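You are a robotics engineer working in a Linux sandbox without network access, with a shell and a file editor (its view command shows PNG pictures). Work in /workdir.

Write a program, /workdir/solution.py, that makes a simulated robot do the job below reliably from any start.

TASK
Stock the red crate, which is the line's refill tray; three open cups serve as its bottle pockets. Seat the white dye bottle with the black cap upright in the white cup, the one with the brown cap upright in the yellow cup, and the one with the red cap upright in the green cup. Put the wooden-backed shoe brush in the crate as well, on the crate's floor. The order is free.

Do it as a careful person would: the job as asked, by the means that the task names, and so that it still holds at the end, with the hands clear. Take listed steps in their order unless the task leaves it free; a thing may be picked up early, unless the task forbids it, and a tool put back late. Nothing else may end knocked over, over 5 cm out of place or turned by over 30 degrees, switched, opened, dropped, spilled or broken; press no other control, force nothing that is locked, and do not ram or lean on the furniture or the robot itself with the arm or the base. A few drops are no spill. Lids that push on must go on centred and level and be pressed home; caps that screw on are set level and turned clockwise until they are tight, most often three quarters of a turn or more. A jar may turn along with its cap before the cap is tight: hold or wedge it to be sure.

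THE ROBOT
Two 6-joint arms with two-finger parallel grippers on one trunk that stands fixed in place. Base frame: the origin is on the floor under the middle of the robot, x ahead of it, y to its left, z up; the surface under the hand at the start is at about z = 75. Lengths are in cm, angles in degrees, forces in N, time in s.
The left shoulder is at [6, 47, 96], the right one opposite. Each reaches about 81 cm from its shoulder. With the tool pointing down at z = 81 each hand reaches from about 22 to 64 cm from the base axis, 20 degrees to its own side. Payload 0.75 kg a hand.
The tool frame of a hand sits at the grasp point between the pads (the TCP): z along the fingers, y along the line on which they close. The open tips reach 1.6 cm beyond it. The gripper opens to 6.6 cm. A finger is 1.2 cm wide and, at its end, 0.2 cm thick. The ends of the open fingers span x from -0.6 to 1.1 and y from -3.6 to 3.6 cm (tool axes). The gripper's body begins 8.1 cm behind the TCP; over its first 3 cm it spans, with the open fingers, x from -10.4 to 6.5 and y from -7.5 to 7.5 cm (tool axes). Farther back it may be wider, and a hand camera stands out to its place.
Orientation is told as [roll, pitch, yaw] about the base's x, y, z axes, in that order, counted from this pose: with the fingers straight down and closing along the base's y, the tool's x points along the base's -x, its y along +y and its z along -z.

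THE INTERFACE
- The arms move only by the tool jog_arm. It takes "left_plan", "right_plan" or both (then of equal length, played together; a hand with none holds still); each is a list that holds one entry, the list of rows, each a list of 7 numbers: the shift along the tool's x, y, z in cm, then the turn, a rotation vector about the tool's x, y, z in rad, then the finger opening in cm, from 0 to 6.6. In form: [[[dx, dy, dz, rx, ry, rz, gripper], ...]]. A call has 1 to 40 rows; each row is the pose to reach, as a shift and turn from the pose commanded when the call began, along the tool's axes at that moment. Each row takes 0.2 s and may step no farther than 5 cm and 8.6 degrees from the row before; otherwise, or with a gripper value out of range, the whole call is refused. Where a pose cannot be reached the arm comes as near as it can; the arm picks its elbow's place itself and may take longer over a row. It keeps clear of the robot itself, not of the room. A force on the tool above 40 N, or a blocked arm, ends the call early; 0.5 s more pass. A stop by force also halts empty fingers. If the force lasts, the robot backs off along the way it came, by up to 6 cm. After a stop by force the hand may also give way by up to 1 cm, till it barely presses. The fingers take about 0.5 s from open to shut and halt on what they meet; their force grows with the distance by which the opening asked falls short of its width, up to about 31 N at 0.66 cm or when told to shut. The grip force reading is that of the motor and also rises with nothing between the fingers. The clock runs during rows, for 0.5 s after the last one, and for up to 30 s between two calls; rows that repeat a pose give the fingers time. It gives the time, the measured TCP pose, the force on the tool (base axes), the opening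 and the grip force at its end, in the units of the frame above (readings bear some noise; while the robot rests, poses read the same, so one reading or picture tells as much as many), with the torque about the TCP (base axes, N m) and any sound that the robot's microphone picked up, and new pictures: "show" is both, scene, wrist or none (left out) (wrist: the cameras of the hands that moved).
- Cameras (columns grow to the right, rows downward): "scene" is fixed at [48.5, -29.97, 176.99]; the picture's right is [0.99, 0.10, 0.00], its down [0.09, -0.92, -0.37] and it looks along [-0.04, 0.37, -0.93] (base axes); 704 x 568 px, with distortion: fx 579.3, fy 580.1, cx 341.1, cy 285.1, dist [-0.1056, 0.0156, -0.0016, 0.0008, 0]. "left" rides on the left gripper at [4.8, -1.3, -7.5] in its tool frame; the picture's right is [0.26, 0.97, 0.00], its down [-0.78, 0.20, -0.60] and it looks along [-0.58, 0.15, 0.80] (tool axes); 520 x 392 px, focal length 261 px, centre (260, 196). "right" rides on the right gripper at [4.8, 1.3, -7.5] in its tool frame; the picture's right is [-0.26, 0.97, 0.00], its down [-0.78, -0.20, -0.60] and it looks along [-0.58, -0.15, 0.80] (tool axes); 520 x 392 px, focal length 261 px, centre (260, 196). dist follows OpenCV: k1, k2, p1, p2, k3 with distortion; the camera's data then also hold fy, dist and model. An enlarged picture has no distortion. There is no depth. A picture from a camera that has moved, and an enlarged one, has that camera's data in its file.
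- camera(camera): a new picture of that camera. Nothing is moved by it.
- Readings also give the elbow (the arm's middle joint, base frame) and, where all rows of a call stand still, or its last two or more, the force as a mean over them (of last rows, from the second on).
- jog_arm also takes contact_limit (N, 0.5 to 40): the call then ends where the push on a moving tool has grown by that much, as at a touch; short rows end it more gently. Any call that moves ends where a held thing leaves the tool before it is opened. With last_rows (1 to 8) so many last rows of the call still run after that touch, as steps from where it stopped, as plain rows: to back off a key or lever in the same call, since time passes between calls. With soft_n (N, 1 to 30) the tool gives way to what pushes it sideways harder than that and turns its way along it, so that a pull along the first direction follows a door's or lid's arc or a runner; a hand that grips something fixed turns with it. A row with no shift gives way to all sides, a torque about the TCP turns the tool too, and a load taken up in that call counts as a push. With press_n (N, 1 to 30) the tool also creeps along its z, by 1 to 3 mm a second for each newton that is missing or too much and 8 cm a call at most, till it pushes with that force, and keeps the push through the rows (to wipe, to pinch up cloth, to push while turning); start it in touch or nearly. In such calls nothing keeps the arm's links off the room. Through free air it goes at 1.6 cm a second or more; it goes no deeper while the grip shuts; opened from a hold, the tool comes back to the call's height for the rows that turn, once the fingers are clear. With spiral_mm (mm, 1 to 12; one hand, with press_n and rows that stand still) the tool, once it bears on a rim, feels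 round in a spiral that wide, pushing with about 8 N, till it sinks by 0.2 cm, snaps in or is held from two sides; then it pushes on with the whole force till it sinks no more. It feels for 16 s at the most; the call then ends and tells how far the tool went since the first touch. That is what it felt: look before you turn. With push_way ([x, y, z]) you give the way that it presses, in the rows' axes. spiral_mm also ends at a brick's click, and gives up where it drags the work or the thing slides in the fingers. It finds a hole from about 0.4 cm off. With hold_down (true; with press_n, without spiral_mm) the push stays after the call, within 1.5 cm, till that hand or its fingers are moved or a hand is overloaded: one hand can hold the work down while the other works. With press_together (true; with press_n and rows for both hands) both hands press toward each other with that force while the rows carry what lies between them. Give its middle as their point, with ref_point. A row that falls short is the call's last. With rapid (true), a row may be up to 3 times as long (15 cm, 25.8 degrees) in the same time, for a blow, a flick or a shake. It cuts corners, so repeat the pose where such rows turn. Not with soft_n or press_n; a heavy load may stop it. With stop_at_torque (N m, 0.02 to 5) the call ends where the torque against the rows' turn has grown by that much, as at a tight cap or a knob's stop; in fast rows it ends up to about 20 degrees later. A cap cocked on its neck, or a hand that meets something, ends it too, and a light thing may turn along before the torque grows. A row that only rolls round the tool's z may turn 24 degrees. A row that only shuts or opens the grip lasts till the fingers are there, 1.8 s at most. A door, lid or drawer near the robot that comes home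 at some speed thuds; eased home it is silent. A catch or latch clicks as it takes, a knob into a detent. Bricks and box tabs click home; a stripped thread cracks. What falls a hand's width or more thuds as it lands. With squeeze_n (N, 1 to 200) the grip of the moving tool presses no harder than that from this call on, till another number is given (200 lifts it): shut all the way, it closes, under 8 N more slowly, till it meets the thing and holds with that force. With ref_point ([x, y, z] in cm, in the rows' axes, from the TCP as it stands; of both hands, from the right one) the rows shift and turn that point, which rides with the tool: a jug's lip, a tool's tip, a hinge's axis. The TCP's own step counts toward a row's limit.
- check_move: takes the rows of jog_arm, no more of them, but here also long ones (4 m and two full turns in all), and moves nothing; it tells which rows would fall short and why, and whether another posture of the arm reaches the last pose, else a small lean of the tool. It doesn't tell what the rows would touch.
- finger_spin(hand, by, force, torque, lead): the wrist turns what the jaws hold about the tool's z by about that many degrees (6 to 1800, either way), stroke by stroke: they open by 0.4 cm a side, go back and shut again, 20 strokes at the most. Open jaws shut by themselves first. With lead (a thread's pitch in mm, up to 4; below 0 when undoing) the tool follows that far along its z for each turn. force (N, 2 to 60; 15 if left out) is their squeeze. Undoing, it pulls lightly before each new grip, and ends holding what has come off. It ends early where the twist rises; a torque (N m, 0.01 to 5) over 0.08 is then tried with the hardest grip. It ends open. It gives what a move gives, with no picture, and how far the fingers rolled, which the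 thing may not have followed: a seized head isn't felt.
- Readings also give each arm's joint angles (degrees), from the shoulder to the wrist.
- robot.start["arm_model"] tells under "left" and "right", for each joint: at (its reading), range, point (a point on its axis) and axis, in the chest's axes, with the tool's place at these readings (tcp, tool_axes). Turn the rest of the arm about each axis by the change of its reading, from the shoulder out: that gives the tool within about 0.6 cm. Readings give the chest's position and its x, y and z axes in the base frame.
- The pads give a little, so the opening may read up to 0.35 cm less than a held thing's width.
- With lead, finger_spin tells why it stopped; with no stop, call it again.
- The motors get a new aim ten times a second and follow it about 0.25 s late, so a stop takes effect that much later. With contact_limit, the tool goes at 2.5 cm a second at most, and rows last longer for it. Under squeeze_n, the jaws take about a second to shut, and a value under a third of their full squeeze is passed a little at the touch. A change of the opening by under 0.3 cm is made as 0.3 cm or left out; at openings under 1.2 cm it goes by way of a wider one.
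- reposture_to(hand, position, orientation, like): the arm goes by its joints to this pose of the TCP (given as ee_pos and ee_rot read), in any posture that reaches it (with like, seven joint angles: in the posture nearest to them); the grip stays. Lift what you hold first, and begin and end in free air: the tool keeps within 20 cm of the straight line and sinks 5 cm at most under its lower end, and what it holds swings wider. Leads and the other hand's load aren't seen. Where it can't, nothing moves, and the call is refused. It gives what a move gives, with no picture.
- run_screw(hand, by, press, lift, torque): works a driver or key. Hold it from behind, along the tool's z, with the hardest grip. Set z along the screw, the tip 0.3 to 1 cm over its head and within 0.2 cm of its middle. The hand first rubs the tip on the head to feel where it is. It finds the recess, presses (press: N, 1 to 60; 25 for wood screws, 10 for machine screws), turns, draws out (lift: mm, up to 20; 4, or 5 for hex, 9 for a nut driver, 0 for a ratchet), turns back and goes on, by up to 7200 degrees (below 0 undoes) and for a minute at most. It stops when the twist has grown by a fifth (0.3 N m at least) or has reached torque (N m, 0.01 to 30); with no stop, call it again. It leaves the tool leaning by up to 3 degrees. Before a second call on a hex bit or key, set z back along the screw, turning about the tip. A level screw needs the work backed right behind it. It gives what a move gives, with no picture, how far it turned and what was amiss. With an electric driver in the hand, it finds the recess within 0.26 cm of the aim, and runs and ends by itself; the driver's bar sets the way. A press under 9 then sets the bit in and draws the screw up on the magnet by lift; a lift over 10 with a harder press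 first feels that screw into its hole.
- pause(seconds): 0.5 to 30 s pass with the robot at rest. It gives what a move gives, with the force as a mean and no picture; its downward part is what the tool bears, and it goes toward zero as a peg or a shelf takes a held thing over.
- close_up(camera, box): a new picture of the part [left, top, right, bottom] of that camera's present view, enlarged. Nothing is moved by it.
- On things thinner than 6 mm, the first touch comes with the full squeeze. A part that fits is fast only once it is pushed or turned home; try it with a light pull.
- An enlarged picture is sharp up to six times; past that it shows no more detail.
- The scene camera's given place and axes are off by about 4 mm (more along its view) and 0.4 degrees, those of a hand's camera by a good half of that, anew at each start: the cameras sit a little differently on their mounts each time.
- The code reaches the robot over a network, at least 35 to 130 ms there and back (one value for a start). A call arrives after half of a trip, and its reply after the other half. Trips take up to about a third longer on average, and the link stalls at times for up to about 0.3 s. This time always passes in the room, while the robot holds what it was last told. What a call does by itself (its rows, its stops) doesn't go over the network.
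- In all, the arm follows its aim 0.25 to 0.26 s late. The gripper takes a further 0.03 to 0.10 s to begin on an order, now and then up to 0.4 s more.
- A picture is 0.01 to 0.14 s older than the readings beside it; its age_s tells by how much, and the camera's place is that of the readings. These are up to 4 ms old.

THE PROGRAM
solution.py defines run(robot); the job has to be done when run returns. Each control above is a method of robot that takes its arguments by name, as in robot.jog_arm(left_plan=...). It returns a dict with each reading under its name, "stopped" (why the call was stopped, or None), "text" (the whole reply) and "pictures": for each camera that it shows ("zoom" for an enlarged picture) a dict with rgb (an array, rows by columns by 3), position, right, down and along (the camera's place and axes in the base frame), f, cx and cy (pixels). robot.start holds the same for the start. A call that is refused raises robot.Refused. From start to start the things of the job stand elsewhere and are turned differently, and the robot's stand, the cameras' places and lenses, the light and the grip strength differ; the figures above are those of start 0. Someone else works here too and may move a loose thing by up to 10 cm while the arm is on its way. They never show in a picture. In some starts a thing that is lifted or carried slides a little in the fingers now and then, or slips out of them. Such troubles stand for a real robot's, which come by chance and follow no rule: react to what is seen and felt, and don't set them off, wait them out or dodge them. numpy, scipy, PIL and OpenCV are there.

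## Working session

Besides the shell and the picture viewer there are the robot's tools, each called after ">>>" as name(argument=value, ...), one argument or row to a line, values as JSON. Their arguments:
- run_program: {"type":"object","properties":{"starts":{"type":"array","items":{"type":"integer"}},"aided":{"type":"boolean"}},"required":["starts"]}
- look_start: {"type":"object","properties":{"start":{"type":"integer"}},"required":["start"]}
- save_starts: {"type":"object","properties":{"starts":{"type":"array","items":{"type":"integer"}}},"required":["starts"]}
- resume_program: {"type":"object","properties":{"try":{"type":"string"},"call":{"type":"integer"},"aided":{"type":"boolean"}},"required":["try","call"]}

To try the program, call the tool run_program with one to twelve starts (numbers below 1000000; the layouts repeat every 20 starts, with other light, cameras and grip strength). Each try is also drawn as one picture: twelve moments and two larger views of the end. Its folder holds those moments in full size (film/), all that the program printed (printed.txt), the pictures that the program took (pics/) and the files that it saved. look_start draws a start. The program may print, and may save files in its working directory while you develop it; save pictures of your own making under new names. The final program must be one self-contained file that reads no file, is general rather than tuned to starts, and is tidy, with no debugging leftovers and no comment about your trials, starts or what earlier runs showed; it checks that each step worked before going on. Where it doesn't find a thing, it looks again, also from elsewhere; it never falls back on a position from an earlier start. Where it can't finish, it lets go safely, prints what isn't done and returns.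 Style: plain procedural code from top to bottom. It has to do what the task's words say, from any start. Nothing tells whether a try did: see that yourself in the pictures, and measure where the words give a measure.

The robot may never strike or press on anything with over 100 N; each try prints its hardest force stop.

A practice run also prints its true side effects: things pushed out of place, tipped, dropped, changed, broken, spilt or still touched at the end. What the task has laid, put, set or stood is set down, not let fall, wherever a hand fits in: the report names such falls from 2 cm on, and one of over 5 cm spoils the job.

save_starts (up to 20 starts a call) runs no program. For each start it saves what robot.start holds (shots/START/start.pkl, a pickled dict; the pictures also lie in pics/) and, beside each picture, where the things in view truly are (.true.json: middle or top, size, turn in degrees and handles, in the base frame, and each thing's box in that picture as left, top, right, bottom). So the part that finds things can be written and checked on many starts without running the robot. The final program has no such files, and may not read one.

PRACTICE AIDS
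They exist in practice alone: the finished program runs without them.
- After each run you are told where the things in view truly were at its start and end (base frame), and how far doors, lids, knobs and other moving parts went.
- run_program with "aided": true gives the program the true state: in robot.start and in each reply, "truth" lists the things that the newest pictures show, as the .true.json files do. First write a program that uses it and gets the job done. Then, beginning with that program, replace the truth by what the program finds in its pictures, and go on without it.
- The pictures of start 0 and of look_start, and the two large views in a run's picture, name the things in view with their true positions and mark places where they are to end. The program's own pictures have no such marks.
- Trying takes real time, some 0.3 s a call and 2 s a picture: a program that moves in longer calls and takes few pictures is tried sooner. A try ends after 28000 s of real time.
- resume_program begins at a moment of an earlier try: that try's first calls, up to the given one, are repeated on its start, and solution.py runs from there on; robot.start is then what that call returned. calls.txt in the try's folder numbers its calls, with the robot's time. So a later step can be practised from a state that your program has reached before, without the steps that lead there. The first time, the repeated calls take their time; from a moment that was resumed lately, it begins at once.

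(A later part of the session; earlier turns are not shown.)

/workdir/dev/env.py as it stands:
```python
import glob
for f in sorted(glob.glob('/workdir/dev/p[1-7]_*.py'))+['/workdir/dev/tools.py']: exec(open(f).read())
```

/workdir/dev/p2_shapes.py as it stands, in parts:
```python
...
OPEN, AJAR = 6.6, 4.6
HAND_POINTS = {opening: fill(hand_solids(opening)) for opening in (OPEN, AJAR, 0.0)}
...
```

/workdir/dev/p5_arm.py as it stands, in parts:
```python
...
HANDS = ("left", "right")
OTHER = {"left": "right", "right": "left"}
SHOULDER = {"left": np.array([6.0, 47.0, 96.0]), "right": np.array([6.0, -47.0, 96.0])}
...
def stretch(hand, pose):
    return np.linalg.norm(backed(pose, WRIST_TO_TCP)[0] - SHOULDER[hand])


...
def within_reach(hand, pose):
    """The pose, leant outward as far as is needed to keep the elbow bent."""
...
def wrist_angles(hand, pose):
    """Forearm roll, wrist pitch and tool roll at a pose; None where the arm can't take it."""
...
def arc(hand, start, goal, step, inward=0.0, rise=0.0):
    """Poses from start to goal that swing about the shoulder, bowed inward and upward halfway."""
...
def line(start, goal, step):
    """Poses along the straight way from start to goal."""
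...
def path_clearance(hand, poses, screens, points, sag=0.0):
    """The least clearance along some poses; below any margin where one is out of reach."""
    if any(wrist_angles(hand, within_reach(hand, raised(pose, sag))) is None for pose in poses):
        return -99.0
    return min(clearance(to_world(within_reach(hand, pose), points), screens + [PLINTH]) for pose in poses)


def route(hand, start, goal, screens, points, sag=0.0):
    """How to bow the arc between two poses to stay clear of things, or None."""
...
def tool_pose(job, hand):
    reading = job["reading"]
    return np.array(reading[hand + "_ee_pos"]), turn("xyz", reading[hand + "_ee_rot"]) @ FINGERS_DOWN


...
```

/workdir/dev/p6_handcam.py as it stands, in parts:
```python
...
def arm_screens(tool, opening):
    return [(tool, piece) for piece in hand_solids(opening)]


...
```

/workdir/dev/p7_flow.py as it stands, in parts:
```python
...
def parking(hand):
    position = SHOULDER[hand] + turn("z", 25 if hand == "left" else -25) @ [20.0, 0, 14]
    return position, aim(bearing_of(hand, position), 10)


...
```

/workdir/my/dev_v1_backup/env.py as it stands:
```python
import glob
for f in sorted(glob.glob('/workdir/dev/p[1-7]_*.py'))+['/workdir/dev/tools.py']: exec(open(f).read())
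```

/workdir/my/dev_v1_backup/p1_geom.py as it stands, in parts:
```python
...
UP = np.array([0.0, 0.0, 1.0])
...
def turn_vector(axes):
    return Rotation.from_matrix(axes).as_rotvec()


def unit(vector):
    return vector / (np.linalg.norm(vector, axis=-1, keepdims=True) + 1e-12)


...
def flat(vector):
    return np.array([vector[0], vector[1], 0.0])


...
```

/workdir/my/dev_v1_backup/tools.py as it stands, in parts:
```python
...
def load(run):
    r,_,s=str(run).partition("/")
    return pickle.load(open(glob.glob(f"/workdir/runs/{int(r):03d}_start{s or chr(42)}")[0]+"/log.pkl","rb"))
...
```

>>> run_program(
  starts=[120,121,122,127,128,129,133,134,139,146,151,156],
  aided=false,
)

```text
start 120: the program ran to its end; ended at 251 s after 148 calls; force stops 0; side effects: none; picture: runs/038_start120/film.png
truly, at the start (base frame, cm): black dye bottle middle [46.0, 31.0, 82.4], turned -90.0 degrees; mix cup top [60.0, 16.0, 75.8], turned -90.0 degrees; brown dye bottle middle [59.0, 31.0, 82.4], turned -90.0 degrees; mixed cup top [60.0, 5.0, 75.8], turned -90.0 degrees; red dye bottle middle [43.0, -21.0, 82.4], turned -90.0 degrees; dirty cup top [60.0, -6.0, 75.8], turned -90.0 degrees; shoe brush middle [60.0, -22.0, 76.9], turned 0.0 degrees; reject crate middle [54.0, 5.0, 80.0], turned -90.0 degrees; black dye bottle cap middle [46.0, 31.0, 89.2], turned -90.0 degrees; red dye bottle cap middle [43.0, -21.0, 89.2], turned -90.0 degrees; brown dye bottle cap middle [59.0, 31.0, 89.2], turned -90.0 degrees; mixing cup middle [60.0, 16.0, 79.9], turned -90.0 degrees; batch cup middle [60.0, 5.0, 79.9], turned -90.0 degrees; used glue cup middle [60.0, -6.0, 79.4], turned -90.0 degrees
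truly, at the end (base frame, cm): black dye bottle middle [60.2, 16.1, 83.2], turned -100.0 degrees; brown dye bottle middle [60.6, 5.1, 83.2], turned -111.0 degrees; red dye bottle middle [60.6, -6.0, 83.2], turned -88.0 degrees; dirty cup top [60.0, -6.0, 75.8], turned -90.0 degrees; shoe brush middle [48.7, -3.2, 77.3], turned 90.0 degrees; reject crate middle [54.0, 5.0, 80.0], turned -90.0 degrees; outsole middle [50.3, -48.3, 78.6], turned -85.0 degrees; outsole middle [50.3, -47.3, 77.3], turned -90.0 degrees
Done: the three bottles stand in their cups and the brush lies in the crate.

start 121: the program ran to its end; ended at 274 s after 150 calls; force stops 0; side effects: none; picture: runs/038_start121/film.png
truly, at the start (base frame, cm): black dye bottle middle [36.0, 36.0, 82.4], turned -90.0 degrees; mix cup top [50.0, 21.0, 75.8], turned -90.0 degrees; brown dye bottle middle [49.0, 36.0, 82.4], turned -90.0 degrees; mixed cup top [50.0, 10.0, 75.8], turned -90.0 degrees; red dye bottle middle [33.0, -16.0, 82.4], turned -90.0 degrees; dirty cup top [50.0, -1.0, 75.8], turned -90.0 degrees; shoe brush middle [50.0, -17.0, 76.9], turned 0.0 degrees; reject crate middle [44.0, 10.0, 80.0], turned -90.0 degrees; red dye bottle cap middle [33.0, -16.0, 89.2], turned -90.0 degrees; black dye bottle cap middle [36.0, 36.0, 89.2], turned -90.0 degrees; brown dye bottle cap middle [49.0, 36.0, 89.2], turned -90.0 degrees; used glue cup middle [50.0, -1.0, 79.4], turned -90.0 degrees; mixing cup middle [50.0, 21.0, 79.9], turned -90.0 degrees; batch cup middle [50.0, 10.0, 79.9], turned -90.0 degrees; outsole middle [40.4, -42.0, 77.3], turned -90.0 degrees; outsole middle [40.4, -43.0, 78.6], turned -86.0 degrees
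truly, at the end (base frame, cm): black dye bottle middle [50.5, 21.5, 83.2], turned -105.0 degrees; mix cup top [50.0, 20.9, 75.8], turned -90.0 degrees; brown dye bottle middle [50.6, 10.4, 83.2], turned -120.0 degrees; red dye bottle middle [50.5, -0.7, 83.2], turned -90.0 degrees; dirty cup top [50.0, -1.0, 75.8], turned -90.0 degrees; shoe brush middle [38.5, 1.6, 77.3], turned -90.0 degrees; reject crate middle [44.0, 10.0, 80.0], turned -90.0 degrees; outsole middle [40.4, -43.0, 78.6], turned -86.0 degrees; outsole middle [40.4, -42.0, 77.3], turned -90.0 degrees; pattern board middle [46.0, -46.0, 75.8], turned -88.0 degrees; outsole middle [52.3, -45.9, 78.6], turned -79.0 degrees; outsole middle [52.4, -45.0, 77.3], turned -82.0 degrees
Done: the three bottles stand in their cups and the brush lies in the crate.

start 122: the program ran to its end; ended at 220 s after 127 calls; force stops 0; side effects: none; picture: runs/038_start122/film.png
truly, at the start (base frame, cm): black dye bottle middle [36.0, 36.0, 82.4], turned -90.0 degrees; mix cup top [50.0, 21.0, 75.8], turned -90.0 degrees; brown dye bottle middle [49.0, 36.0, 82.4], turned -90.0 degrees; mixed cup top [50.0, 10.0, 75.8], turned -90.0 degrees; red dye bottle middle [33.0, -16.0, 82.4], turned -90.0 degrees; dirty cup top [50.0, -1.0, 75.8], turned -90.0 degrees; shoe brush middle [50.0, -17.0, 76.9], turned 0.0 degrees; reject crate middle [44.0, 10.0, 80.0], turned -90.0 degrees; red dye bottle cap middle [33.0, -16.0, 89.2], turned -90.0 degrees; black dye bottle cap middle [36.0, 36.0, 89.2], turned -90.0 degrees; brown dye bottle cap middle [49.0, 36.0, 89.2], turned -90.0 degrees; used glue cup middle [50.0, -1.0, 79.4], turned -90.0 degrees; mixing cup middle [50.0, 21.0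, 79.9], turned -90.0 degrees; batch cup middle [50.0, 10.0, 79.9], turned -90.0 degrees; outsole middle [40.4, -42.0, 77.3], turned -90.0 degrees; outsole middle [40.4, -43.0, 78.6], turned -86.0 degrees
truly, at the end (base frame, cm): black dye bottle middle [49.8, 20.8, 83.2], turned -101.0 degrees; brown dye bottle middle [50.3, 10.0, 83.2], turned -114.0 degrees; red dye bottle middle [50.8, -0.8, 83.2], turned -95.0 degrees; dirty cup top [50.7, -1.0, 75.8], turned -90.0 degrees; shoe brush middle [41.1, 1.9, 77.3], turned 84.0 degrees; reject crate middle [44.0, 10.0, 80.0], turned -90.0 degrees; outsole middle [40.4, -43.0, 78.6], turned -86.0 degrees; outsole middle [40.4, -42.0, 77.3], turned -90.0 degrees; pattern board middle [46.0, -46.0, 75.8], turned -88.0 degrees; outsole middle [52.3, -45.9, 78.6], turned -79.0 degrees; outsole middle [52.4, -45.0, 77.3], turned -82.0 degrees
Done: the three bottles stand in their cups and the brush lies in the crate.

start 127: the program ran to its end; ended at 224 s after 127 calls; force stops 0; side effects: none; picture: runs/038_start127/film.png
truly, at the start (base frame, cm): black dye bottle middle [41.0, 21.0, 82.4], turned -90.0 degrees; mix cup top [55.0, 6.0, 75.8], turned -90.0 degrees; brown dye bottle middle [54.0, 21.0, 82.4], turned -90.0 degrees; mixed cup top [55.0, -5.0, 75.8], turned -90.0 degrees; red dye bottle middle [38.0, -31.0, 82.4], turned -90.0 degrees; dirty cup top [55.0, -16.0, 75.8], turned -90.0 degrees; shoe brush middle [55.0, -32.0, 76.9], turned 0.0 degrees; reject crate middle [49.0, -5.0, 80.0], turned -90.0 degrees; red dye bottle cap middle [38.0, -31.0, 89.2], turned -90.0 degrees; black dye bottle cap middle [41.0, 21.0, 89.2], turned -90.0 degrees; brown dye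 bottle cap middle [54.0, 21.0, 89.2], turned -90.0 degrees; mixing cup middle [55.0, 6.0, 79.9], turned -90.0 degrees; batch cup middle [55.0, -5.0, 79.9], turned -90.0 degrees; used glue cup middle [55.0, -16.0, 79.4], turned -90.0 degrees
truly, at the end (base frame, cm): black dye bottle middle [55.4, 6.4, 83.2], turned -95.0 degrees; mix cup top [55.0, 6.0, 75.8], turned -90.0 degrees; brown dye bottle middle [55.6, -4.5, 83.2], turned -109.0 degrees; red dye bottle middle [54.9, -15.7, 83.2], turned -82.0 degrees; dirty cup top [55.0, -16.0, 75.8], turned -90.0 degrees; shoe brush middle [43.8, -11.2, 77.3], turned 91.0 degrees; reject crate middle [49.0, -5.0, 80.0], turned -90.0 degrees; outsole middle [45.4, -58.0, 78.6], turned -86.0 degrees; outsole middle [45.4, -57.0, 77.3], turned -90.0 degrees; pattern board middle [51.0, -61.0, 75.8], turned -88.0 degrees
Done: the three bottles stand in their cups and the brush lies in the crate.

start 128: the program ran to its end; ended at 333 s after 175 calls; force stops 0; side effects: none; picture: runs/038_start128/film.png
truly, at the start (base frame, cm): black dye bottle middle [36.0, 21.0, 82.4], turned -90.0 degrees; mix cup top [50.0, 6.0, 75.8], turned -90.0 degrees; brown dye bottle middle [49.0, 21.0, 82.4], turned -90.0 degrees; mixed cup top [50.0, -5.0, 75.8], turned -90.0 degrees; red dye bottle middle [33.0, -31.0, 82.4], turned -90.0 degrees; dirty cup top [50.0, -16.0, 75.8], turned -90.0 degrees; shoe brush middle [50.0, -32.0, 76.9], turned 0.0 degrees; reject crate middle [44.0, -5.0, 80.0], turned -90.0 degrees; black dye bottle cap middle [36.0, 21.0, 89.2], turned -90.0 degrees; brown dye bottle cap middle [49.0, 21.0, 89.2], turned -90.0 degrees; red dye bottle cap middle [33.0,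 -31.0, 89.2], turned -90.0 degrees; mixing cup middle [50.0, 6.0, 79.9], turned -90.0 degrees; batch cup middle [50.0, -5.0, 79.9], turned -90.0 degrees; used glue cup middle [50.0, -16.0, 79.4], turned -90.0 degrees
truly, at the end (base frame, cm): black dye bottle middle [50.5, 5.6, 83.2], turned 119.0 degrees; mix cup top [50.0, 5.8, 75.8], turned -90.0 degrees; brown dye bottle middle [50.2, -5.2, 83.2], turned -108.0 degrees; red dye bottle middle [50.5, -16.4, 83.2], turned -85.0 degrees; dirty cup top [50.0, -16.1, 75.8], turned -90.0 degrees; shoe brush middle [39.3, -11.2, 77.3], turned -91.0 degrees; reject crate middle [44.0, -5.1, 80.0], turned -90.0 degrees; outsole middle [40.3, -58.0, 78.6], turned -86.0 degrees; outsole middle [40.3, -57.0, 77.3], turned -90.0 degrees; pattern board middle [46.0, -61.0, 75.8], turned -88.0 degrees; outsole middle [52.3, -60.9, 78.6], turned -79.0 degrees; outsole middle [52.3, -60.0, 77.3], turned -82.0 degrees
Done: the three bottles stand in their cups and the brush lies in the crate.

start 129: the program ran to its end; ended at 336 s after 187 calls; force stops 0; side effects: none; picture: runs/038_start129/film.png
truly, at the start (base frame, cm): black dye bottle middle [36.0, 41.0, 82.4], turned -90.0 degrees; mix cup top [50.0, 26.0, 75.8], turned -90.0 degrees; brown dye bottle middle [49.0, 41.0, 82.4], turned -90.0 degrees; mixed cup top [50.0, 15.0, 75.8], turned -90.0 degrees; red dye bottle middle [33.0, -11.0, 82.4], turned -90.0 degrees; dirty cup top [50.0, 4.0, 75.8], turned -90.0 degrees; shoe brush middle [50.0, -12.0, 76.9], turned 0.0 degrees; reject crate middle [44.0, 15.0, 80.0], turned -90.0 degrees; red dye bottle cap middle [33.0, -11.0, 89.2], turned -90.0 degrees; black dye bottle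 cap middle [36.0, 41.0, 89.2], turned -90.0 degrees; brown dye bottle cap middle [49.0, 41.0, 89.2], turned -90.0 degrees; used glue cup middle [50.0, 4.0, 79.4], turned -90.0 degrees; batch cup middle [50.0, 15.0, 79.9], turned -90.0 degrees; mixing cup middle [50.0, 26.0, 79.9], turned -90.0 degrees; outsole middle [40.3, -38.0, 78.6], turned -86.0 degrees; outsole middle [40.3, -37.0, 77.3], turned -90.0 degrees
truly, at the end (base frame, cm): black dye bottle middle [50.4, 25.8, 83.2], turned -104.0 degrees; mix cup top [49.9, 25.9, 75.8], turned -90.0 degrees; brown dye bottle middle [50.4, 14.9, 83.2], turned -117.0 degrees; red dye bottle middle [50.0, 3.9, 83.2], turned -94.0 degrees; dirty cup top [49.8, 3.9, 75.8], turned -90.0 degrees; shoe brush middle [37.6, 6.6, 77.3], turned 88.0 degrees; reject crate middle [43.8, 14.9, 80.0], turned -90.0 degrees; outsole middle [40.3, -38.0, 78.6], turned -86.0 degrees; outsole middle [40.3, -37.0, 77.3], turned -90.0 degrees; pattern board middle [46.0, -41.0, 75.8], turned -88.0 degrees; black dye bottle cap middle [50.4, 25.8, 89.9], turned -104.0 degrees; outsole middle [52.3, -40.9, 78.6], turned -79.0 degrees
Done: the three bottles stand in their cups and the brush lies in the crate.

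start 133: the program ran to its end; ended at 898 s after 950 calls; force stops 0; side effects: none; picture: runs/038_start133/film.png
truly, at the start (base frame, cm): black dye bottle middle [41.0, 41.0, 82.4], turned -90.0 degrees; mix cup top [55.0, 26.0, 75.8], turned -90.0 degrees; brown dye bottle middle [54.0, 41.0, 82.4], turned -90.0 degrees; mixed cup top [55.0, 15.0, 75.8], turned -90.0 degrees; red dye bottle middle [38.0, -11.0, 82.4], turned -90.0 degrees; dirty cup top [55.0, 4.0, 75.8], turned -90.0 degrees; shoe brush middle [55.0, -12.0, 76.9], turned 0.0 degrees; reject crate middle [49.0, 15.0, 80.0], turned -90.0 degrees; red dye bottle cap middle [38.0, -11.0, 89.2], turned -90.0 degrees; black dye bottle cap middle [41.0, 41.0, 89.2], turned -90.0 degrees; brown dye bottle cap middle [54.0, 41.0, 89.2], turned -90.0 degrees; mixing cup middle [55.0, 26.0, 79.9], turned -90.0 degrees; batch cup middle [55.0, 15.0, 79.9], turned -90.0 degrees; used glue cup middle [55.0, 4.0, 79.4], turned -90.0 degrees
truly, at the end (base frame, cm): black dye bottle middle [50.7, 55.6, 82.4], turned -68.0 degrees; mix cup top [55.0, 26.0, 75.8], turned -90.0 degrees; brown dye bottle middle [43.6, 45.7, 82.4], turned -82.0 degrees; mixed cup top [55.0, 15.0, 75.8], turned -90.0 degrees; red dye bottle middle [38.0, -11.0, 82.4], turned -90.0 degrees; dirty cup top [55.0, 4.0, 75.8], turned -90.0 degrees; shoe brush middle [55.0, -12.0, 76.9], turned 0.0 degrees; reject crate middle [49.0, 15.0, 80.0], turned -90.0 degrees; red dye bottle cap middle [38.0, -11.0, 89.2], turned -90.0 degrees; brown dye bottle cap middle [43.6, 45.7, 89.2], turned -82.0 degrees; black dye bottle cap middle [50.7, 55.6, 89.2], turned -68.0 degrees; used glue cup middle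 [55.0, 4.0, 79.4], turned -90.0 degrees; batch cup middle [55.0, 15.0, 79.9], turned -90.0 degrees
Not done: the brush is not in the crate.
Not done: the black bottle is not in the white cup.
Not done: the brown bottle is not in the yellow cup.
Not done: the red bottle is not in the green cup and can't be found.

start 134: the program ran to its end; ended at 226 s after 131 calls; force stops 0; side effects: none; picture: runs/038_start134/film.png
truly, at the start (base frame, cm): black dye bottle middle [41.0, 41.0, 82.4], turned -90.0 degrees; mix cup top [55.0, 26.0, 75.8], turned -90.0 degrees; brown dye bottle middle [54.0, 41.0, 82.4], turned -90.0 degrees; mixed cup top [55.0, 15.0, 75.8], turned -90.0 degrees; red dye bottle middle [38.0, -11.0, 82.4], turned -90.0 degrees; dirty cup top [55.0, 4.0, 75.8], turned -90.0 degrees; shoe brush middle [55.0, -12.0, 76.9], turned 0.0 degrees; reject crate middle [49.0, 15.0, 80.0], turned -90.0 degrees; red dye bottle cap middle [38.0, -11.0, 89.2], turned -90.0 degrees; black dye bottle cap middle [41.0, 41.0, 89.2], turned -90.0 degrees; brown dye bottle cap middle [54.0, 41.0, 89.2], turned -90.0 degrees; used glue cup middle [55.0, 4.0, 79.4], turned -90.0 degrees; batch cup middle [55.0, 15.0, 79.9], turned -90.0 degrees; mixing cup middle [55.0, 26.0, 79.9], turned -90.0 degrees
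truly, at the end (base frame, cm): black dye bottle middle [54.9, 26.1, 83.2], turned -102.0 degrees; brown dye bottle middle [55.0, 14.8, 83.2], turned -115.0 degrees; red dye bottle middle [55.1, 3.8, 83.2], turned -90.0 degrees; dirty cup top [54.9, 4.0, 75.8], turned -90.0 degrees; shoe brush middle [42.6, 6.8, 77.3], turned 90.0 degrees; reject crate middle [48.9, 15.0, 80.0], turned -90.0 degrees; outsole middle [45.4, -38.0, 78.6], turned -86.0 degrees; outsole middle [45.4, -37.0, 77.3], turned -90.0 degrees
Done: the three bottles stand in their cups and the brush lies in the crate.

start 139: the program ran to its end; ended at 223 s after 133 calls; force stops 0; side effects: none; picture: runs/038_start139/film.png
truly, at the start (base frame, cm): black dye bottle middle [41.0, 31.0, 82.4], turned -90.0 degrees; mix cup top [55.0, 16.0, 75.8], turned -90.0 degrees; brown dye bottle middle [54.0, 31.0, 82.4], turned -90.0 degrees; mixed cup top [55.0, 5.0, 75.8], turned -90.0 degrees; red dye bottle middle [38.0, -21.0, 82.4], turned -90.0 degrees; dirty cup top [55.0, -6.0, 75.8], turned -90.0 degrees; shoe brush middle [55.0, -22.0, 76.9], turned 0.0 degrees; reject crate middle [49.0, 5.0, 80.0], turned -90.0 degrees; red dye bottle cap middle [38.0, -21.0, 89.2], turned -90.0 degrees; black dye bottle cap middle [41.0, 31.0, 89.2], turned -90.0 degrees; brown dye bottle cap middle [54.0, 31.0, 89.2], turned -90.0 degrees; used glue cup middle [55.0, -6.0, 79.4], turned -90.0 degrees; batch cup middle [55.0, 5.0, 79.9], turned -90.0 degrees; mixing cup middle [55.0, 16.0, 79.9], turned -90.0 degrees
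truly, at the end (base frame, cm): black dye bottle middle [55.3, 16.1, 83.2], turned -98.0 degrees; brown dye bottle middle [55.8, 5.1, 83.2], turned -110.0 degrees; red dye bottle middle [55.5, -5.9, 83.2], turned -90.0 degrees; dirty cup top [55.0, -6.0, 75.8], turned -90.0 degrees; shoe brush middle [44.0, -3.1, 77.3], turned 89.0 degrees; reject crate middle [49.0, 5.0, 80.0], turned -90.0 degrees; outsole middle [45.3, -48.0, 78.6], turned -86.0 degrees; outsole middle [45.3, -47.0, 77.3], turned -90.0 degrees; pattern board middle [51.0, -51.0, 75.8], turned -88.0 degrees
Done: the three bottles stand in their cups and the brush lies in the crate.

start 146: the program ran to its end; ended at 267 s after 148 calls; force stops 0; side effects: none; picture: runs/038_start146/film.png
truly, at the start (base frame, cm): black dye bottle middle [46.0, 31.0, 82.4], turned -90.0 degrees; mix cup top [60.0, 16.0, 75.8], turned -90.0 degrees; brown dye bottle middle [59.0, 31.0, 82.4], turned -90.0 degrees; mixed cup top [60.0, 5.0, 75.8], turned -90.0 degrees; red dye bottle middle [43.0, -21.0, 82.4], turned -90.0 degrees; dirty cup top [60.0, -6.0, 75.8], turned -90.0 degrees; shoe brush middle [60.0, -22.0, 76.9], turned 0.0 degrees; reject crate middle [54.0, 5.0, 80.0], turned -90.0 degrees; red dye bottle cap middle [43.0, -21.0, 89.2], turned -90.0 degrees; black dye bottle cap middle [46.0, 31.0, 89.2], turned -90.0 degrees; brown dye bottle cap middle [59.0, 31.0, 89.2], turned -90.0 degrees; mixing cup middle [60.0, 16.0, 79.9], turned -90.0 degrees; batch cup middle [60.0, 5.0, 79.9], turned -90.0 degrees; used glue cup middle [60.0, -6.0, 79.4], turned -90.0 degrees
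truly, at the end (base frame, cm): black dye bottle middle [59.8, 15.7, 83.2], turned -99.0 degrees; brown dye bottle middle [60.3, 4.9, 83.2], turned -114.0 degrees; red dye bottle middle [60.3, -6.0, 83.2], turned -87.0 degrees; dirty cup top [60.0, -6.0, 75.8], turned -90.0 degrees; shoe brush middle [49.0, -3.4, 77.3], turned -90.0 degrees; reject crate middle [54.0, 5.0, 80.0], turned -90.0 degrees; outsole middle [50.4, -48.0, 78.6], turned -86.0 degrees; outsole middle [50.4, -47.0, 77.3], turned -90.0 degrees
Done: the three bottles stand in their cups and the brush lies in the crate.

start 151: the program ran to its end; ended at 302 s after 168 calls; force stops 0; side effects: none; picture: runs/038_start151/film.png
truly, at the start (base frame, cm): black dye bottle middle [41.0, 31.0, 82.4], turned -90.0 degrees; mix cup top [55.0, 16.0, 75.8], turned -90.0 degrees; brown dye bottle middle [54.0, 31.0, 82.4], turned -90.0 degrees; mixed cup top [55.0, 5.0, 75.8], turned -90.0 degrees; red dye bottle middle [38.0, -21.0, 82.4], turned -90.0 degrees; dirty cup top [55.0, -6.0, 75.8], turned -90.0 degrees; shoe brush middle [55.0, -22.0, 76.9], turned 0.0 degrees; reject crate middle [49.0, 5.0, 80.0], turned -90.0 degrees; red dye bottle cap middle [38.0, -21.0, 89.2], turned -90.0 degrees; black dye bottle cap middle [41.0, 31.0, 89.2], turned -90.0 degrees; brown dye bottle cap middle [54.0, 31.0, 89.2], turned -90.0 degrees; used glue cup middle [55.0, -6.0, 79.4], turned -90.0 degrees; mixing cup middle [55.0, 16.0, 79.9], turned -90.0 degrees; batch cup middle [55.0, 5.0, 79.9], turned -90.0 degrees
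truly, at the end (base frame, cm): black dye bottle middle [55.7, 16.4, 83.2], turned -88.0 degrees; brown dye bottle middle [55.4, 5.4, 83.2], turned -113.0 degrees; mixed cup top [55.0, 5.0, 75.8], turned -90.0 degrees; red dye bottle middle [55.4, -5.8, 83.2], turned -88.0 degrees; dirty cup top [55.0, -6.0, 75.8], turned -90.0 degrees; shoe brush middle [44.1, -3.1, 77.3], turned 89.0 degrees; reject crate middle [49.0, 5.0, 80.0], turned -90.0 degrees; outsole middle [45.4, -48.0, 78.6], turned -86.0 degrees; outsole middle [45.4, -47.0, 77.3], turned -90.0 degrees; pattern board middle [51.0, -51.0, 75.8], turned -88.0 degrees
Done: the three bottles stand in their cups and the brush lies in the crate.

start 156: the program ran to its end; ended at 423 s after 241 calls; force stops 0; side effects: none; picture: runs/038_start156/film.png
truly, at the start (base frame, cm): black dye bottle middle [46.0, 36.0, 82.4], turned -90.0 degrees; mix cup top [60.0, 21.0, 75.8], turned -90.0 degrees; brown dye bottle middle [59.0, 36.0, 82.4], turned -90.0 degrees; mixed cup top [60.0, 10.0, 75.8], turned -90.0 degrees; red dye bottle middle [43.0, -16.0, 82.4], turned -90.0 degrees; dirty cup top [60.0, -1.0, 75.8], turned -90.0 degrees; shoe brush middle [60.0, -17.0, 76.9], turned 0.0 degrees; reject crate middle [54.0, 10.0, 80.0], turned -90.0 degrees; red dye bottle cap middle [43.0, -16.0, 89.2], turned -90.0 degrees; black dye bottle cap middle [46.0, 36.0, 89.2], turned -90.0 degrees; used glue cup middle [60.0, -1.0, 79.4], turned -90.0 degrees; batch cup middle [60.0, 10.0, 79.9], turned -90.0 degrees; brown dye bottle cap middle [59.0, 36.0, 89.2], turned -90.0 degrees; mixing cup middle [60.0, 21.0, 79.9], turned -90.0 degrees
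truly, at the end (base frame, cm): black dye bottle middle [60.0, 20.9, 83.2], turned 0.0 degrees; brown dye bottle middle [60.6, 10.3, 83.2], turned -121.0 degrees; red dye bottle middle [60.0, -1.1, 83.2], turned -92.0 degrees; dirty cup top [60.0, -1.2, 75.8], turned -90.0 degrees; shoe brush middle [48.5, 0.6, 77.3], turned 90.0 degrees; reject crate middle [53.8, 9.6, 80.0], turned -89.0 degrees; outsole middle [50.3, -43.0, 78.6], turned -86.0 degrees; outsole middle [50.3, -42.0, 77.3], turned -90.0 degrees
Done: the three bottles stand in their cups and the brush lies in the crate.
```

```bash
cd /workdir && cmp solution.py my/final_v4.py && ls runs/038_start133 && ls runs/038_start133/pics | wc -l && head -70 runs/038_start133/calls.txt | tr '\n' ';' && ls runs/038_start133/pics | grep png | head -60 | tr '\n' ' '
```

```text
calls.txt
film
film.png
pics
printed.txt
solution.py
234
1 4.8 s jog_arm;2 5.7 s camera;3 11.8 s camera;4 21.1 s jog_arm;5 21.2 s camera;6 28.9 s jog_arm;7 29.1 s camera;8 35.2 s jog_arm;9 38.2 s check_move;10 46.0 s jog_arm;11 46.1 s camera;12 52.9 s jog_arm;13 53.0 s camera;14 58.4 s camera;15 67.2 s jog_arm;16 67.3 s camera;17 74.0 s jog_arm;18 74.1 s camera;19 79.9 s jog_arm;20 82.7 s check_move;21 90.2 s jog_arm;22 90.2 s camera;23 96.9 s jog_arm;24 97.0 s camera;25 103.8 s camera;26 112.2 s jog_arm;27 112.3 s camera;28 119.6 s jog_arm;29 119.7 s camera;30 125.3 s jog_arm;31 128.4 s check_move;32 135.3 s jog_arm;33 135.4 s camera;34 140.6 s jog_arm;35 140.7 s camera;36 147.0 s camera;37 156.0 s jog_arm;38 156.1 s camera;39 163.3 s jog_arm;40 163.4 s camera;41 169.6 s jog_arm;42 172.5 s check_move;43 181.0 s jog_arm;44 181.1 s camera;45 188.8 s jog_arm;46 188.9 s camera;47 194.2 s camera;48 203.1 s jog_arm;49 203.2 s camera;50 210.7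 s jog_arm;51 210.8 s camera;52 216.9 s jog_arm;53 218.2 s check_move;54 219.6 s camera;55 226.3 s camera;56 235.5 s jog_arm;57 235.6 s camera;58 242.8 s jog_arm;59 242.9 s camera;60 249.5 s jog_arm;61 250.9 s check_move;62 252.2 s camera;63 258.7 s camera;64 267.6 s jog_arm;65 267.7 s camera;66 275.3 s jog_arm;67 275.4 s camera;68 281.9 s jog_arm;69 283.1 s check_move;70 284.6 s camera;000_left.png 000_right.png 000_scene.png 009_scene.png 010_scene.png 019_left.png 028_left.png 042_left.png 052_scene.png 053_scene.png 062_left.png 071_left.png 085_left.png 095_scene.png 096_scene.png 105_left.png 114_left.png 128_left.png 137_scene.png 138_scene.png 147_left.png 155_left.png 169_left.png 178_scene.png 179_scene.png 187_left.png 196_left.png 216_scene.png 217_scene.png 225_left.png 234_left.png 253_scene.png 254_scene.png 262_left.png 271_left.png 290_scene.png 291_scene.png 299_left.png 308_left.png 327_scene.png 328_scene.png 336_left.png 344_left.png 366_scene.png 367_scene.png 375_left.png 383_left.png 405_scene.png 406_scene.png 414_left.png 422_left.png 444_scene.png 445_scene.png 453_left.png 461_left.png 483_scene.png 484_scene.png 492_left.png 500_left.png 520_scene.png 
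```

View /workdir/runs/038_start133/film.png

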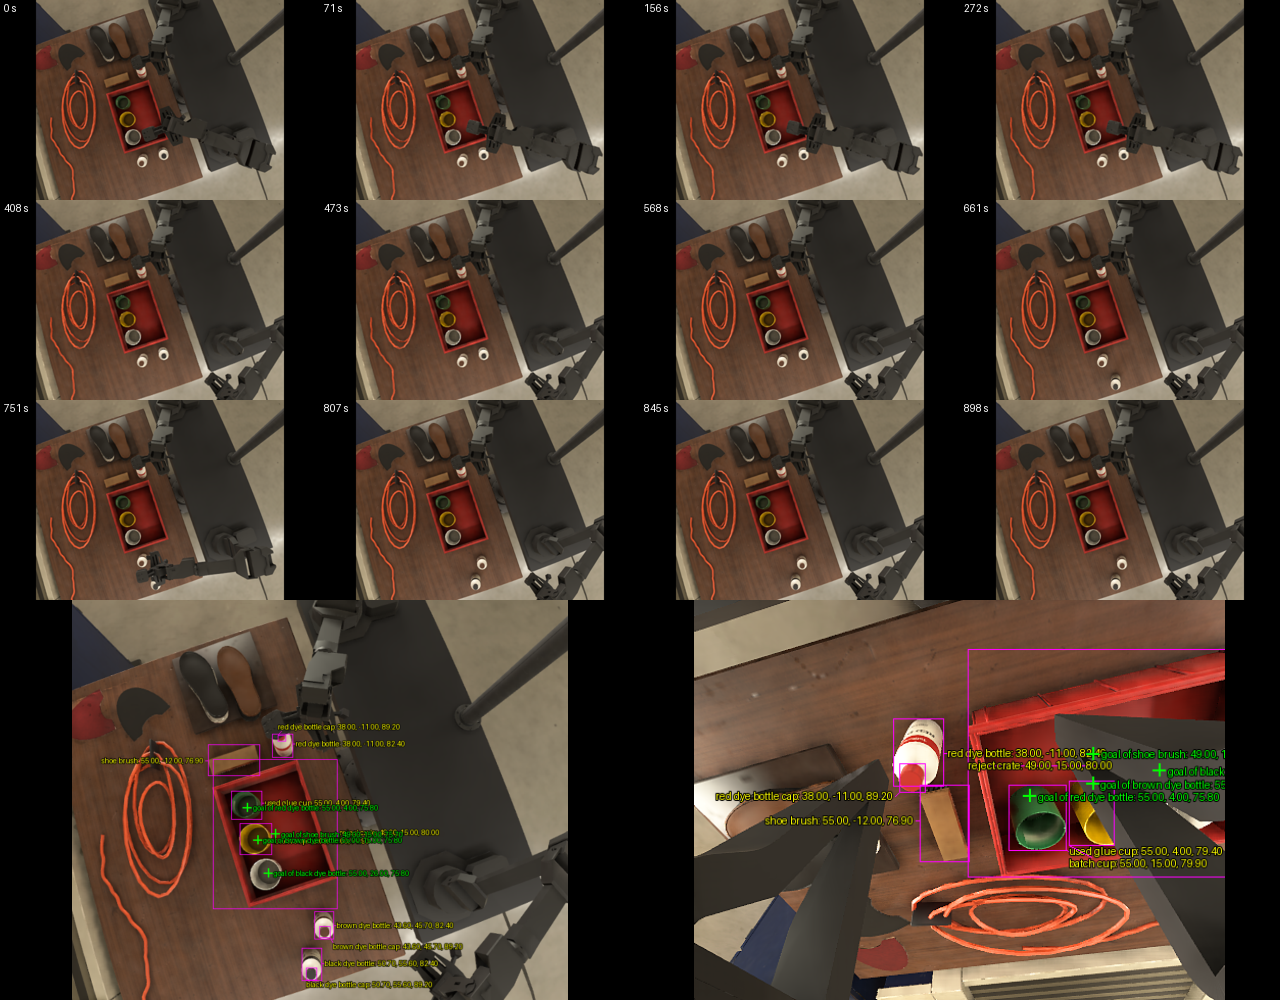

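>>> save_starts(
  starts=[133,113,153,173,193,213],
)

```text
shots/133: start.pkl, pics/000_scene.true.json, pics/000_right.true.json, pics/000_left.true.json
shots/113: start.pkl, pics/000_scene.true.json, pics/000_right.true.json, pics/000_left.true.json
shots/153: start.pkl, pics/000_scene.true.json, pics/000_right.true.json, pics/000_left.true.json
shots/173: start.pkl, pics/000_scene.true.json, pics/000_right.true.json, pics/000_left.true.json
shots/193: start.pkl, pics/000_scene.true.json, pics/000_right.true.json, pics/000_left.true.json
shots/213: start.pkl, pics/000_scene.true.json, pics/000_right.true.json, pics/000_left.true.json
```

```bash
cd /workdir && ls shots | tr '\n' ' '; grep -vc "refus" runs/038_start133/calls.txt; grep -i "refus" runs/038_start133/calls.txt | head; sed -n 1,400p runs/038_start133/calls.txt | awk '{print $4}' | sort | uniq -c
```

```text
0 1 10 11 113 12 13 133 14 15 153 16 17 173 18 19 193 2 213 3 4 5 6 7 8 9 248
    114 camera
     24 check_move
    110 jog_arm
```

```bash
cd /workdir && cat > my/park0.py <<'E'
exec(open('/workdir/dev/env.py').read())
import glob,pickle
np.set_printoptions(precision=1,suppress=True,linewidth=200)
starts={}
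for f in glob.glob('/workdir/shots/*/start.pkl'): starts[int(f.split('/')[-2])]=pickle.load(open(f,'rb'))
for s in sorted(starts):
    job={'reading':starts[s]}
    out=[]
    for h in HANDS:
        now=tool_pose(job,h); goal=parking(h)
        screens=arm_screens(tool_pose(job,OTHER[h]),OPEN)
        bow=route(h,now,goal,screens,HAND_POINTS[OPEN])
        out.append(f"{h} {now[0]} z{now[0][2]:.0f} st{stretch(h,now):.0f} wa {wrist_angles(h,now)} bow {bow} gap {path_clearance(h,arc(h,now,goal,2.5),screens,HAND_POINTS[OPEN]):.1f}")
    print(s,' | '.join(out))
print(starts[133]['text'][:900])
E
python3 my/park0.py
```

```text
0 left [ 25.9  13.  111. ] z111 st53 wa [  0.  102.5 -59.6] bow (0, 0) gap 12.6 | right [ 32.5 -14.  103.6] z104 st51 wa [ 0.  90.1 51.2] bow (0, 0) gap 13.0
1 left [ 29.   20.4 112.7] z113 st51 wa [  0.  103.5 -49.1] bow (0, 0) gap 11.8 | right [ 28.4  -5.8 106.8] z107 st56 wa [  0.  102.1  61.5] bow (0, 0) gap 12.1
2 left [ 35.1  27.7 111.3] z111 st50 wa [  0.  100.6 -33.4] bow (0, 0) gap 20.8 | right [ 34.6  -7.3 103.5] z104 st56 wa [ 0.  98.3 54.2] bow (0, 0) gap 19.0
3 left [ 26.1  12.7 109. ] z109 st52 wa [  0.   98.8 -59.6] bow (0, 0) gap 9.4 | right [ 33.6 -11.1 103.5] z104 st53 wa [ 0.  93.  52.3] bow (0, 0) gap 9.8
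4 left [ 32.   15.2 103.6] z104 st50 wa [  0.   89.1 -50.7] bow (0, 0) gap 11.2 | right [ 33.9 -10.2 103.5] z104 st54 wa [ 0.  94.2 52.8] bow (0, 0) gap 11.3
5 left [ 42.1  30.4 103.6] z104 st49 wa [  0.   88.2 -24.6] bow (0, 0) gap 19.1 | right [ 28.9  -2.5 106.6] z107 st59 wa [  0.  108.3  62.6] bow (0, 0) gap 19.9
6 left [ 31.6  16.1 103.6] z104 st49 wa [  0.   88.4 -50.4] bow (0, 0) gap 10.8 | right [ 27.6  -8.9 107. ] z107 st54 wa [ 0.  98.3 60.3] bow (0, 0) gap 10.7
7 left [ 27.6   9.  109.7] z110 st55 wa [  0.  104.  -60.3] bow (0, 0) gap 7.4 | right [ 26.1 -12.6 109.7] z110 st52 wa [  0.  100.1  59.6] bow (0, 0) gap 7.3
8 left [ 34.3   8.8 103.5] z103 st55 wa [  0.   96.1 -53.3] bow (0, 0) gap 14.1 | right [ 37.1 -19.3 103.6] z104 st50 wa [ 0.  89.6 41.6] bow (0, 0) gap 14.1
9 left [ 34.8  36.8 112.8] z113 st48 wa [  0.  102.8 -19.5] bow (0, 0) gap 25.2 | right [ 34.9  -6.2 103.5] z103 st57 wa [  0.  100.   54.6] bow (0, 0) gap 18.9
10 left [ 30.5  18.1 111.2] z111 st52 wa [  0.  101.8 -49.6] bow (0, 0) gap 15.8 | right [ 33.2 -12.  103.5] z104 st52 wa [ 0.  92.  51.9] bow (0, 0) gap 16.1
11 left [ 26.7  11.4 110.1] z110 st54 wa [  0.  102.1 -59.6] bow (0, 0) gap 6.2 | right [ 34.2  -9.2 103.5] z104 st55 wa [ 0.  95.5 53.3] bow (0, 0) gap 6.6
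12 left [ 29.8  19.2 110.4] z110 st50 wa [  0.   99.4 -49.4] bow (0, 0) gap 15.1 | right [ 33.9 -10.2 103.5] z104 st54 wa [ 0.  94.2 52.8] bow (0, 0) gap 15.5
13 left [ 27.5  22.4 113.6] z114 st50 wa [  0.  104.6 -48.8] bow (0, 0) gap 11.9 | right [ 28.8  -4.  108.2] z108 st59 wa [  0.  109.1  62. ] bow (0, 0) gap 13.3
14 left [ 28.2  21.5 113.9] z114 st51 wa [  0.  105.4 -49. ] bow (0, 0) gap 8.6 | right [ 28.9  -1.6 103.5] z103 st58 wa [  0.  102.3  63.1] bow (0, 0) gap 9.8
15 left [ 31.7  27.4 115.8] z116 st51 wa [  0.  108.8 -37.4] bow (0, 0) gap 15.5 | right [ 28.9  -2.5 108.5] z108 st60 wa None bow (0, 0) gap 17.3
16 left [ 30.9  17.3 107.8] z108 st50 wa [  0.   95.4 -49.9] bow (0, 0) gap 7.8 | right [ 35.1  -4.7 103.5] z103 st58 wa [  0.  103.4  55.4] bow (0, 0) gap 8.9
17 left [ 25.9  13.  111. ] z111 st53 wa [  0.  102.5 -59.5] bow (0, 0) gap 9.6 | right [ 26.9 -11.  106.9] z107 st52 wa [ 0. 96. 60.] bow (0, 0) gap 9.7
18 left [ 37.1  19.5 103.6] z104 st50 wa [  0.   89.5 -41.4] bow (0, 0) gap 11.3 | right [ 28.4  -5.7 106.8] z107 st56 wa [  0.  101.7  61.3] bow (0, 0) gap 11.1
19 left [ 30.9  17.4 108.2] z108 st50 wa [  0.   96.1 -49.9] bow (0, 0) gap 14.0 | right [ 27.  -10.8 106.6] z107 st52 wa [ 0.  95.4 59.9] bow (0, 0) gap 14.0
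113 left [ 35.3  27.  106.9] z107 st47 wa [  0.   92.3 -34.3] bow (0, 0) gap 14.7 | right [ 28.9  -2.  103.4] z103 st58 wa [  0.  101.3  62.9] bow (0, 0) gap 15.4
133 left [ 33.5  25.1 109.8] z110 st49 wa [  0.   97.9 -38.4] bow (0, 0) gap 13.1 | right [ 28.9  -2.2 108.5] z108 st60 wa None bow (0, 0) gap 14.8
153 left [ 39.9  39.6 106. ] z106 st46 wa [  0.   90.4 -12.3] bow (0, 0) gap 21.6 | right [ 28.7  -4.4 106.3] z106 st57 wa [  0.  103.6  61.9] bow (0, 0) gap 21.6
173 left [ 31.   28.2 115.8] z116 st51 wa [  0. 109. -37.] bow (0, 0) gap 17.4 | right [ 35.2  -3.7 103.4] z103 st59 wa [  0.  106.2  55.9] bow (0, 0) gap 18.4
193 left [ 38.3  37.9 106.3] z106 st45 wa [  0.   90.5 -15.8] bow (0, 0) gap 21.8 | right [ 35.   -5.6 103.4] z103 st58 wa [  0.  101.4  54.9] bow (0, 0) gap 18.7
213 left [ 32.6  30.9 114.5] z114 st50 wa [  0.  106.1 -31.3] bow (0, 0) gap 19.1 | right [ 28.9  -2.6 108.9] z109 st60 wa None bow (0, 0) gap 21.0
clock: 0.0
left_ee_pos: [33.54, 25.12, 109.82]
left_ee_rot: [0.5, 0.5, -0.1]
left_contact_force: [-0.6, 0.5, 1.0]
left_wrist_torque: [-0.02, 0.02, -0.01]
left_gripper_width: 6.59
left_grip_force: 0.0
left_joint angles: [38.6, -0.6, 0.0, 83.4, -0.1, 97.9, 38.4]
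left_elbow: [10.4, 43.51, 126.11]
right_ee_pos: [28.94, -2.18, 108.47]
right_ee_rot: [-0.7, 0.4, 0.1]
right_contact_force: [-0.9, -0.5, -1.2]
right_wrist_torque: [0.03, -0.04, 0.02]
right_gripper_width: 6.59
right_grip_force: 0.0
right_joint angles: [62.9, 39.3, 0.0, 25.0, 0.0, 116.5, 62.8]
right_elbow: [16.8, -25.99, 115.5]
chest position: [-0.0, 0.01, 96.01]
chest axes: [[1.0, -0.0002, 0.0], [0.0002, 1.0, 0.0], [0.0, 0.0, 1.0]]
```

```bash
cd /workdir && cat > my/park1.py <<'E'
exec(open('/workdir/dev/env.py').read())
import glob,pickle
np.set_printoptions(precision=1,suppress=True,linewidth=200)
starts={}
for f in glob.glob('/workdir/shots/*/start.pkl'): starts[int(f.split('/')[-2])]=pickle.load(open(f,'rb'))
for s in sorted(starts):
    job={'reading':starts[s]}
    h='right'
    now=tool_pose(job,h); goal=parking(h)
    res=[]
    for poses in (arc(h,now,goal,3.5), line(now,(now[0]+5*UP+3*unit(flat(SHOULDER[h]-now[0])),now[1]),2.5)):
        poses=[now]+[within_reach(h,p) for p in poses]
        st=[(np.linalg.norm(b[0]-a[0]),np.degrees(np.linalg.norm(turn_vector(b[1]@a[1].T)))) for a,b in zip(poses,poses[1:])]
        res.append(np.max(st,axis=0))
    print(s,'stretch %.1f'%stretch(h,now),'largest step (cm, deg): park',res[0],'fallback',res[1], 'REFUSED' if res[0][1]>8.6 else '')
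E
python3 my/park1.py; grep -n "def follow" -A32 dev/p5_arm.py
```

```text
0 stretch 50.7 largest step (cm, deg): park [2.3 1.3] fallback [1.9 0. ] 
1 stretch 56.3 largest step (cm, deg): park [2.5 1.2] fallback [1.9 1.6] 
2 stretch 56.4 largest step (cm, deg): park [2.7 1.3] fallback [1.9 1.3] 
3 stretch 53.2 largest step (cm, deg): park [2.4 1.3] fallback [1.9 0. ] 
4 stretch 54.0 largest step (cm, deg): park [2.5 1.3] fallback [1.9 0. ] 
5 stretch 58.9 largest step (cm, deg): park [2.6 7.6] fallback [1.9 9.7] 
6 stretch 53.9 largest step (cm, deg): park [2.3 1.2] fallback [1.9 0. ] 
7 stretch 52.3 largest step (cm, deg): park [2.1 1.2] fallback [1.9 0. ] 
8 stretch 50.2 largest step (cm, deg): park [2.5 1.6] fallback [1.9 0. ] 
9 stretch 57.2 largest step (cm, deg): park [2.7 2.1] fallback [1.9 3.9] 
10 stretch 52.4 largest step (cm, deg): park [2.4 1.3] fallback [1.9 0. ] 
11 stretch 54.8 largest step (cm, deg): park [2.6 1.3] fallback [1.9 0. ] 
12 stretch 54.0 largest step (cm, deg): park [2.5 1.3] fallback [1.9 0. ] 
13 stretch 58.6 largest step (cm, deg): park [2.6 6.8] fallback [1.9 9.1] 
14 stretch 58.1 largest step (cm, deg): park [2.6 4.9] fallback [1.9 6.6] 
15 stretch 59.9 largest step (cm, deg): park [ 2.6 11. ] fallback [ 1.9 13.4] REFUSED
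16 stretch 58.5 largest step (cm, deg): park [2.8 5.8] fallback [1.9 7.8] 
17 stretch 52.1 largest step (cm, deg): park [2.2 1.2] fallback [1.9 0. ] 
18 stretch 56.3 largest step (cm, deg): park [2.5 1.2] fallback [1.9 1.4] 
19 stretch 52.0 largest step (cm, deg): park [2.2 1.2] fallback [1.9 0. ] 
113 stretch 57.7 largest step (cm, deg): park [2.6 3.8] fallback [1.9 5.5] 
133 stretch 60.1 largest step (cm, deg): park [ 2.6 11.7] fallback [ 1.9 14. ] REFUSED
153 stretch 57.2 largest step (cm, deg): park [2.6 2.5] fallback [1.9 4.6] 
173 stretch 59.2 largest step (cm, deg): park [2.8 8.2] fallback [ 1.9 10.1] 
193 stretch 57.7 largest step (cm, deg): park [2.7 3.7] fallback [1.9 5.5] 
213 stretch 60.0 largest step (cm, deg): park [ 2.6 11.5] fallback [ 1.9 13.8] REFUSED
157:def follow(job, hand, poses, **limits):
158-    """Command a hand through some poses.  Returns why it was stopped, or None."""
159-    poses, retries = [within_reach(hand, pose) for pose in poses], 0
160-    while poses:
161-        part, poses, start = poses[:40], poses[40:], job["command"][hand]
162-        trail = start[0] - tool_pose(job, hand)[0]
163-        rows = rows_from(start, part, job["grip"][hand])
164-        try:
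165-            job["reading"] = job["robot"].jog_arm(**{hand + "_plan": [rows]}, show="none", **limits)
166-        except job["robot"].Refused as refusal:
167-            return f"refused: {refusal}"
168-        now, short = tool_pose(job, hand), re.search("out of reach.*", job["reading"]["text"])
169-        stopped = job["reading"]["stopped"] or (short and short.group())
170-        job["command"][hand] = part[-1]
171-        if not stopped:
172-            continue
173-        way = [(k, pose) for k, ends in enumerate(zip([start] + part, part)) for pose in line(*ends, 0.1)]
174-        row, reached = min(way, key=lambda step: np.linalg.norm(step[1][0] - trail - now[0]))
175-        job["command"][hand] = now if "now the measured one" in stopped else reached
176-        # Two stops are the arm's own doing: with a nearly straight elbow its friction can read as
177-        # a force over the limit, and with a straight wrist it can balk at a single pose.
178-        friction = "passed its limit" in stopped and stretch(hand, now) > 57 and retries == 0
179-        if limits or not (friction or ("from this posture" in stopped and retries < 2)):
180-            return stopped
181-        rest, retries = part[min(row + 2, len(part) - 1):], retries + 1
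182-        poses = line(job["command"][hand], rest[0], 1.5) + rest + poses
183-    return None
184-
185-
186-def go_straight(job, hand, goal, step=1.5, **limits):
187-    return follow(job, hand, line(job["command"][hand], goal, step) + [goal], **limits)
188-
189-
```

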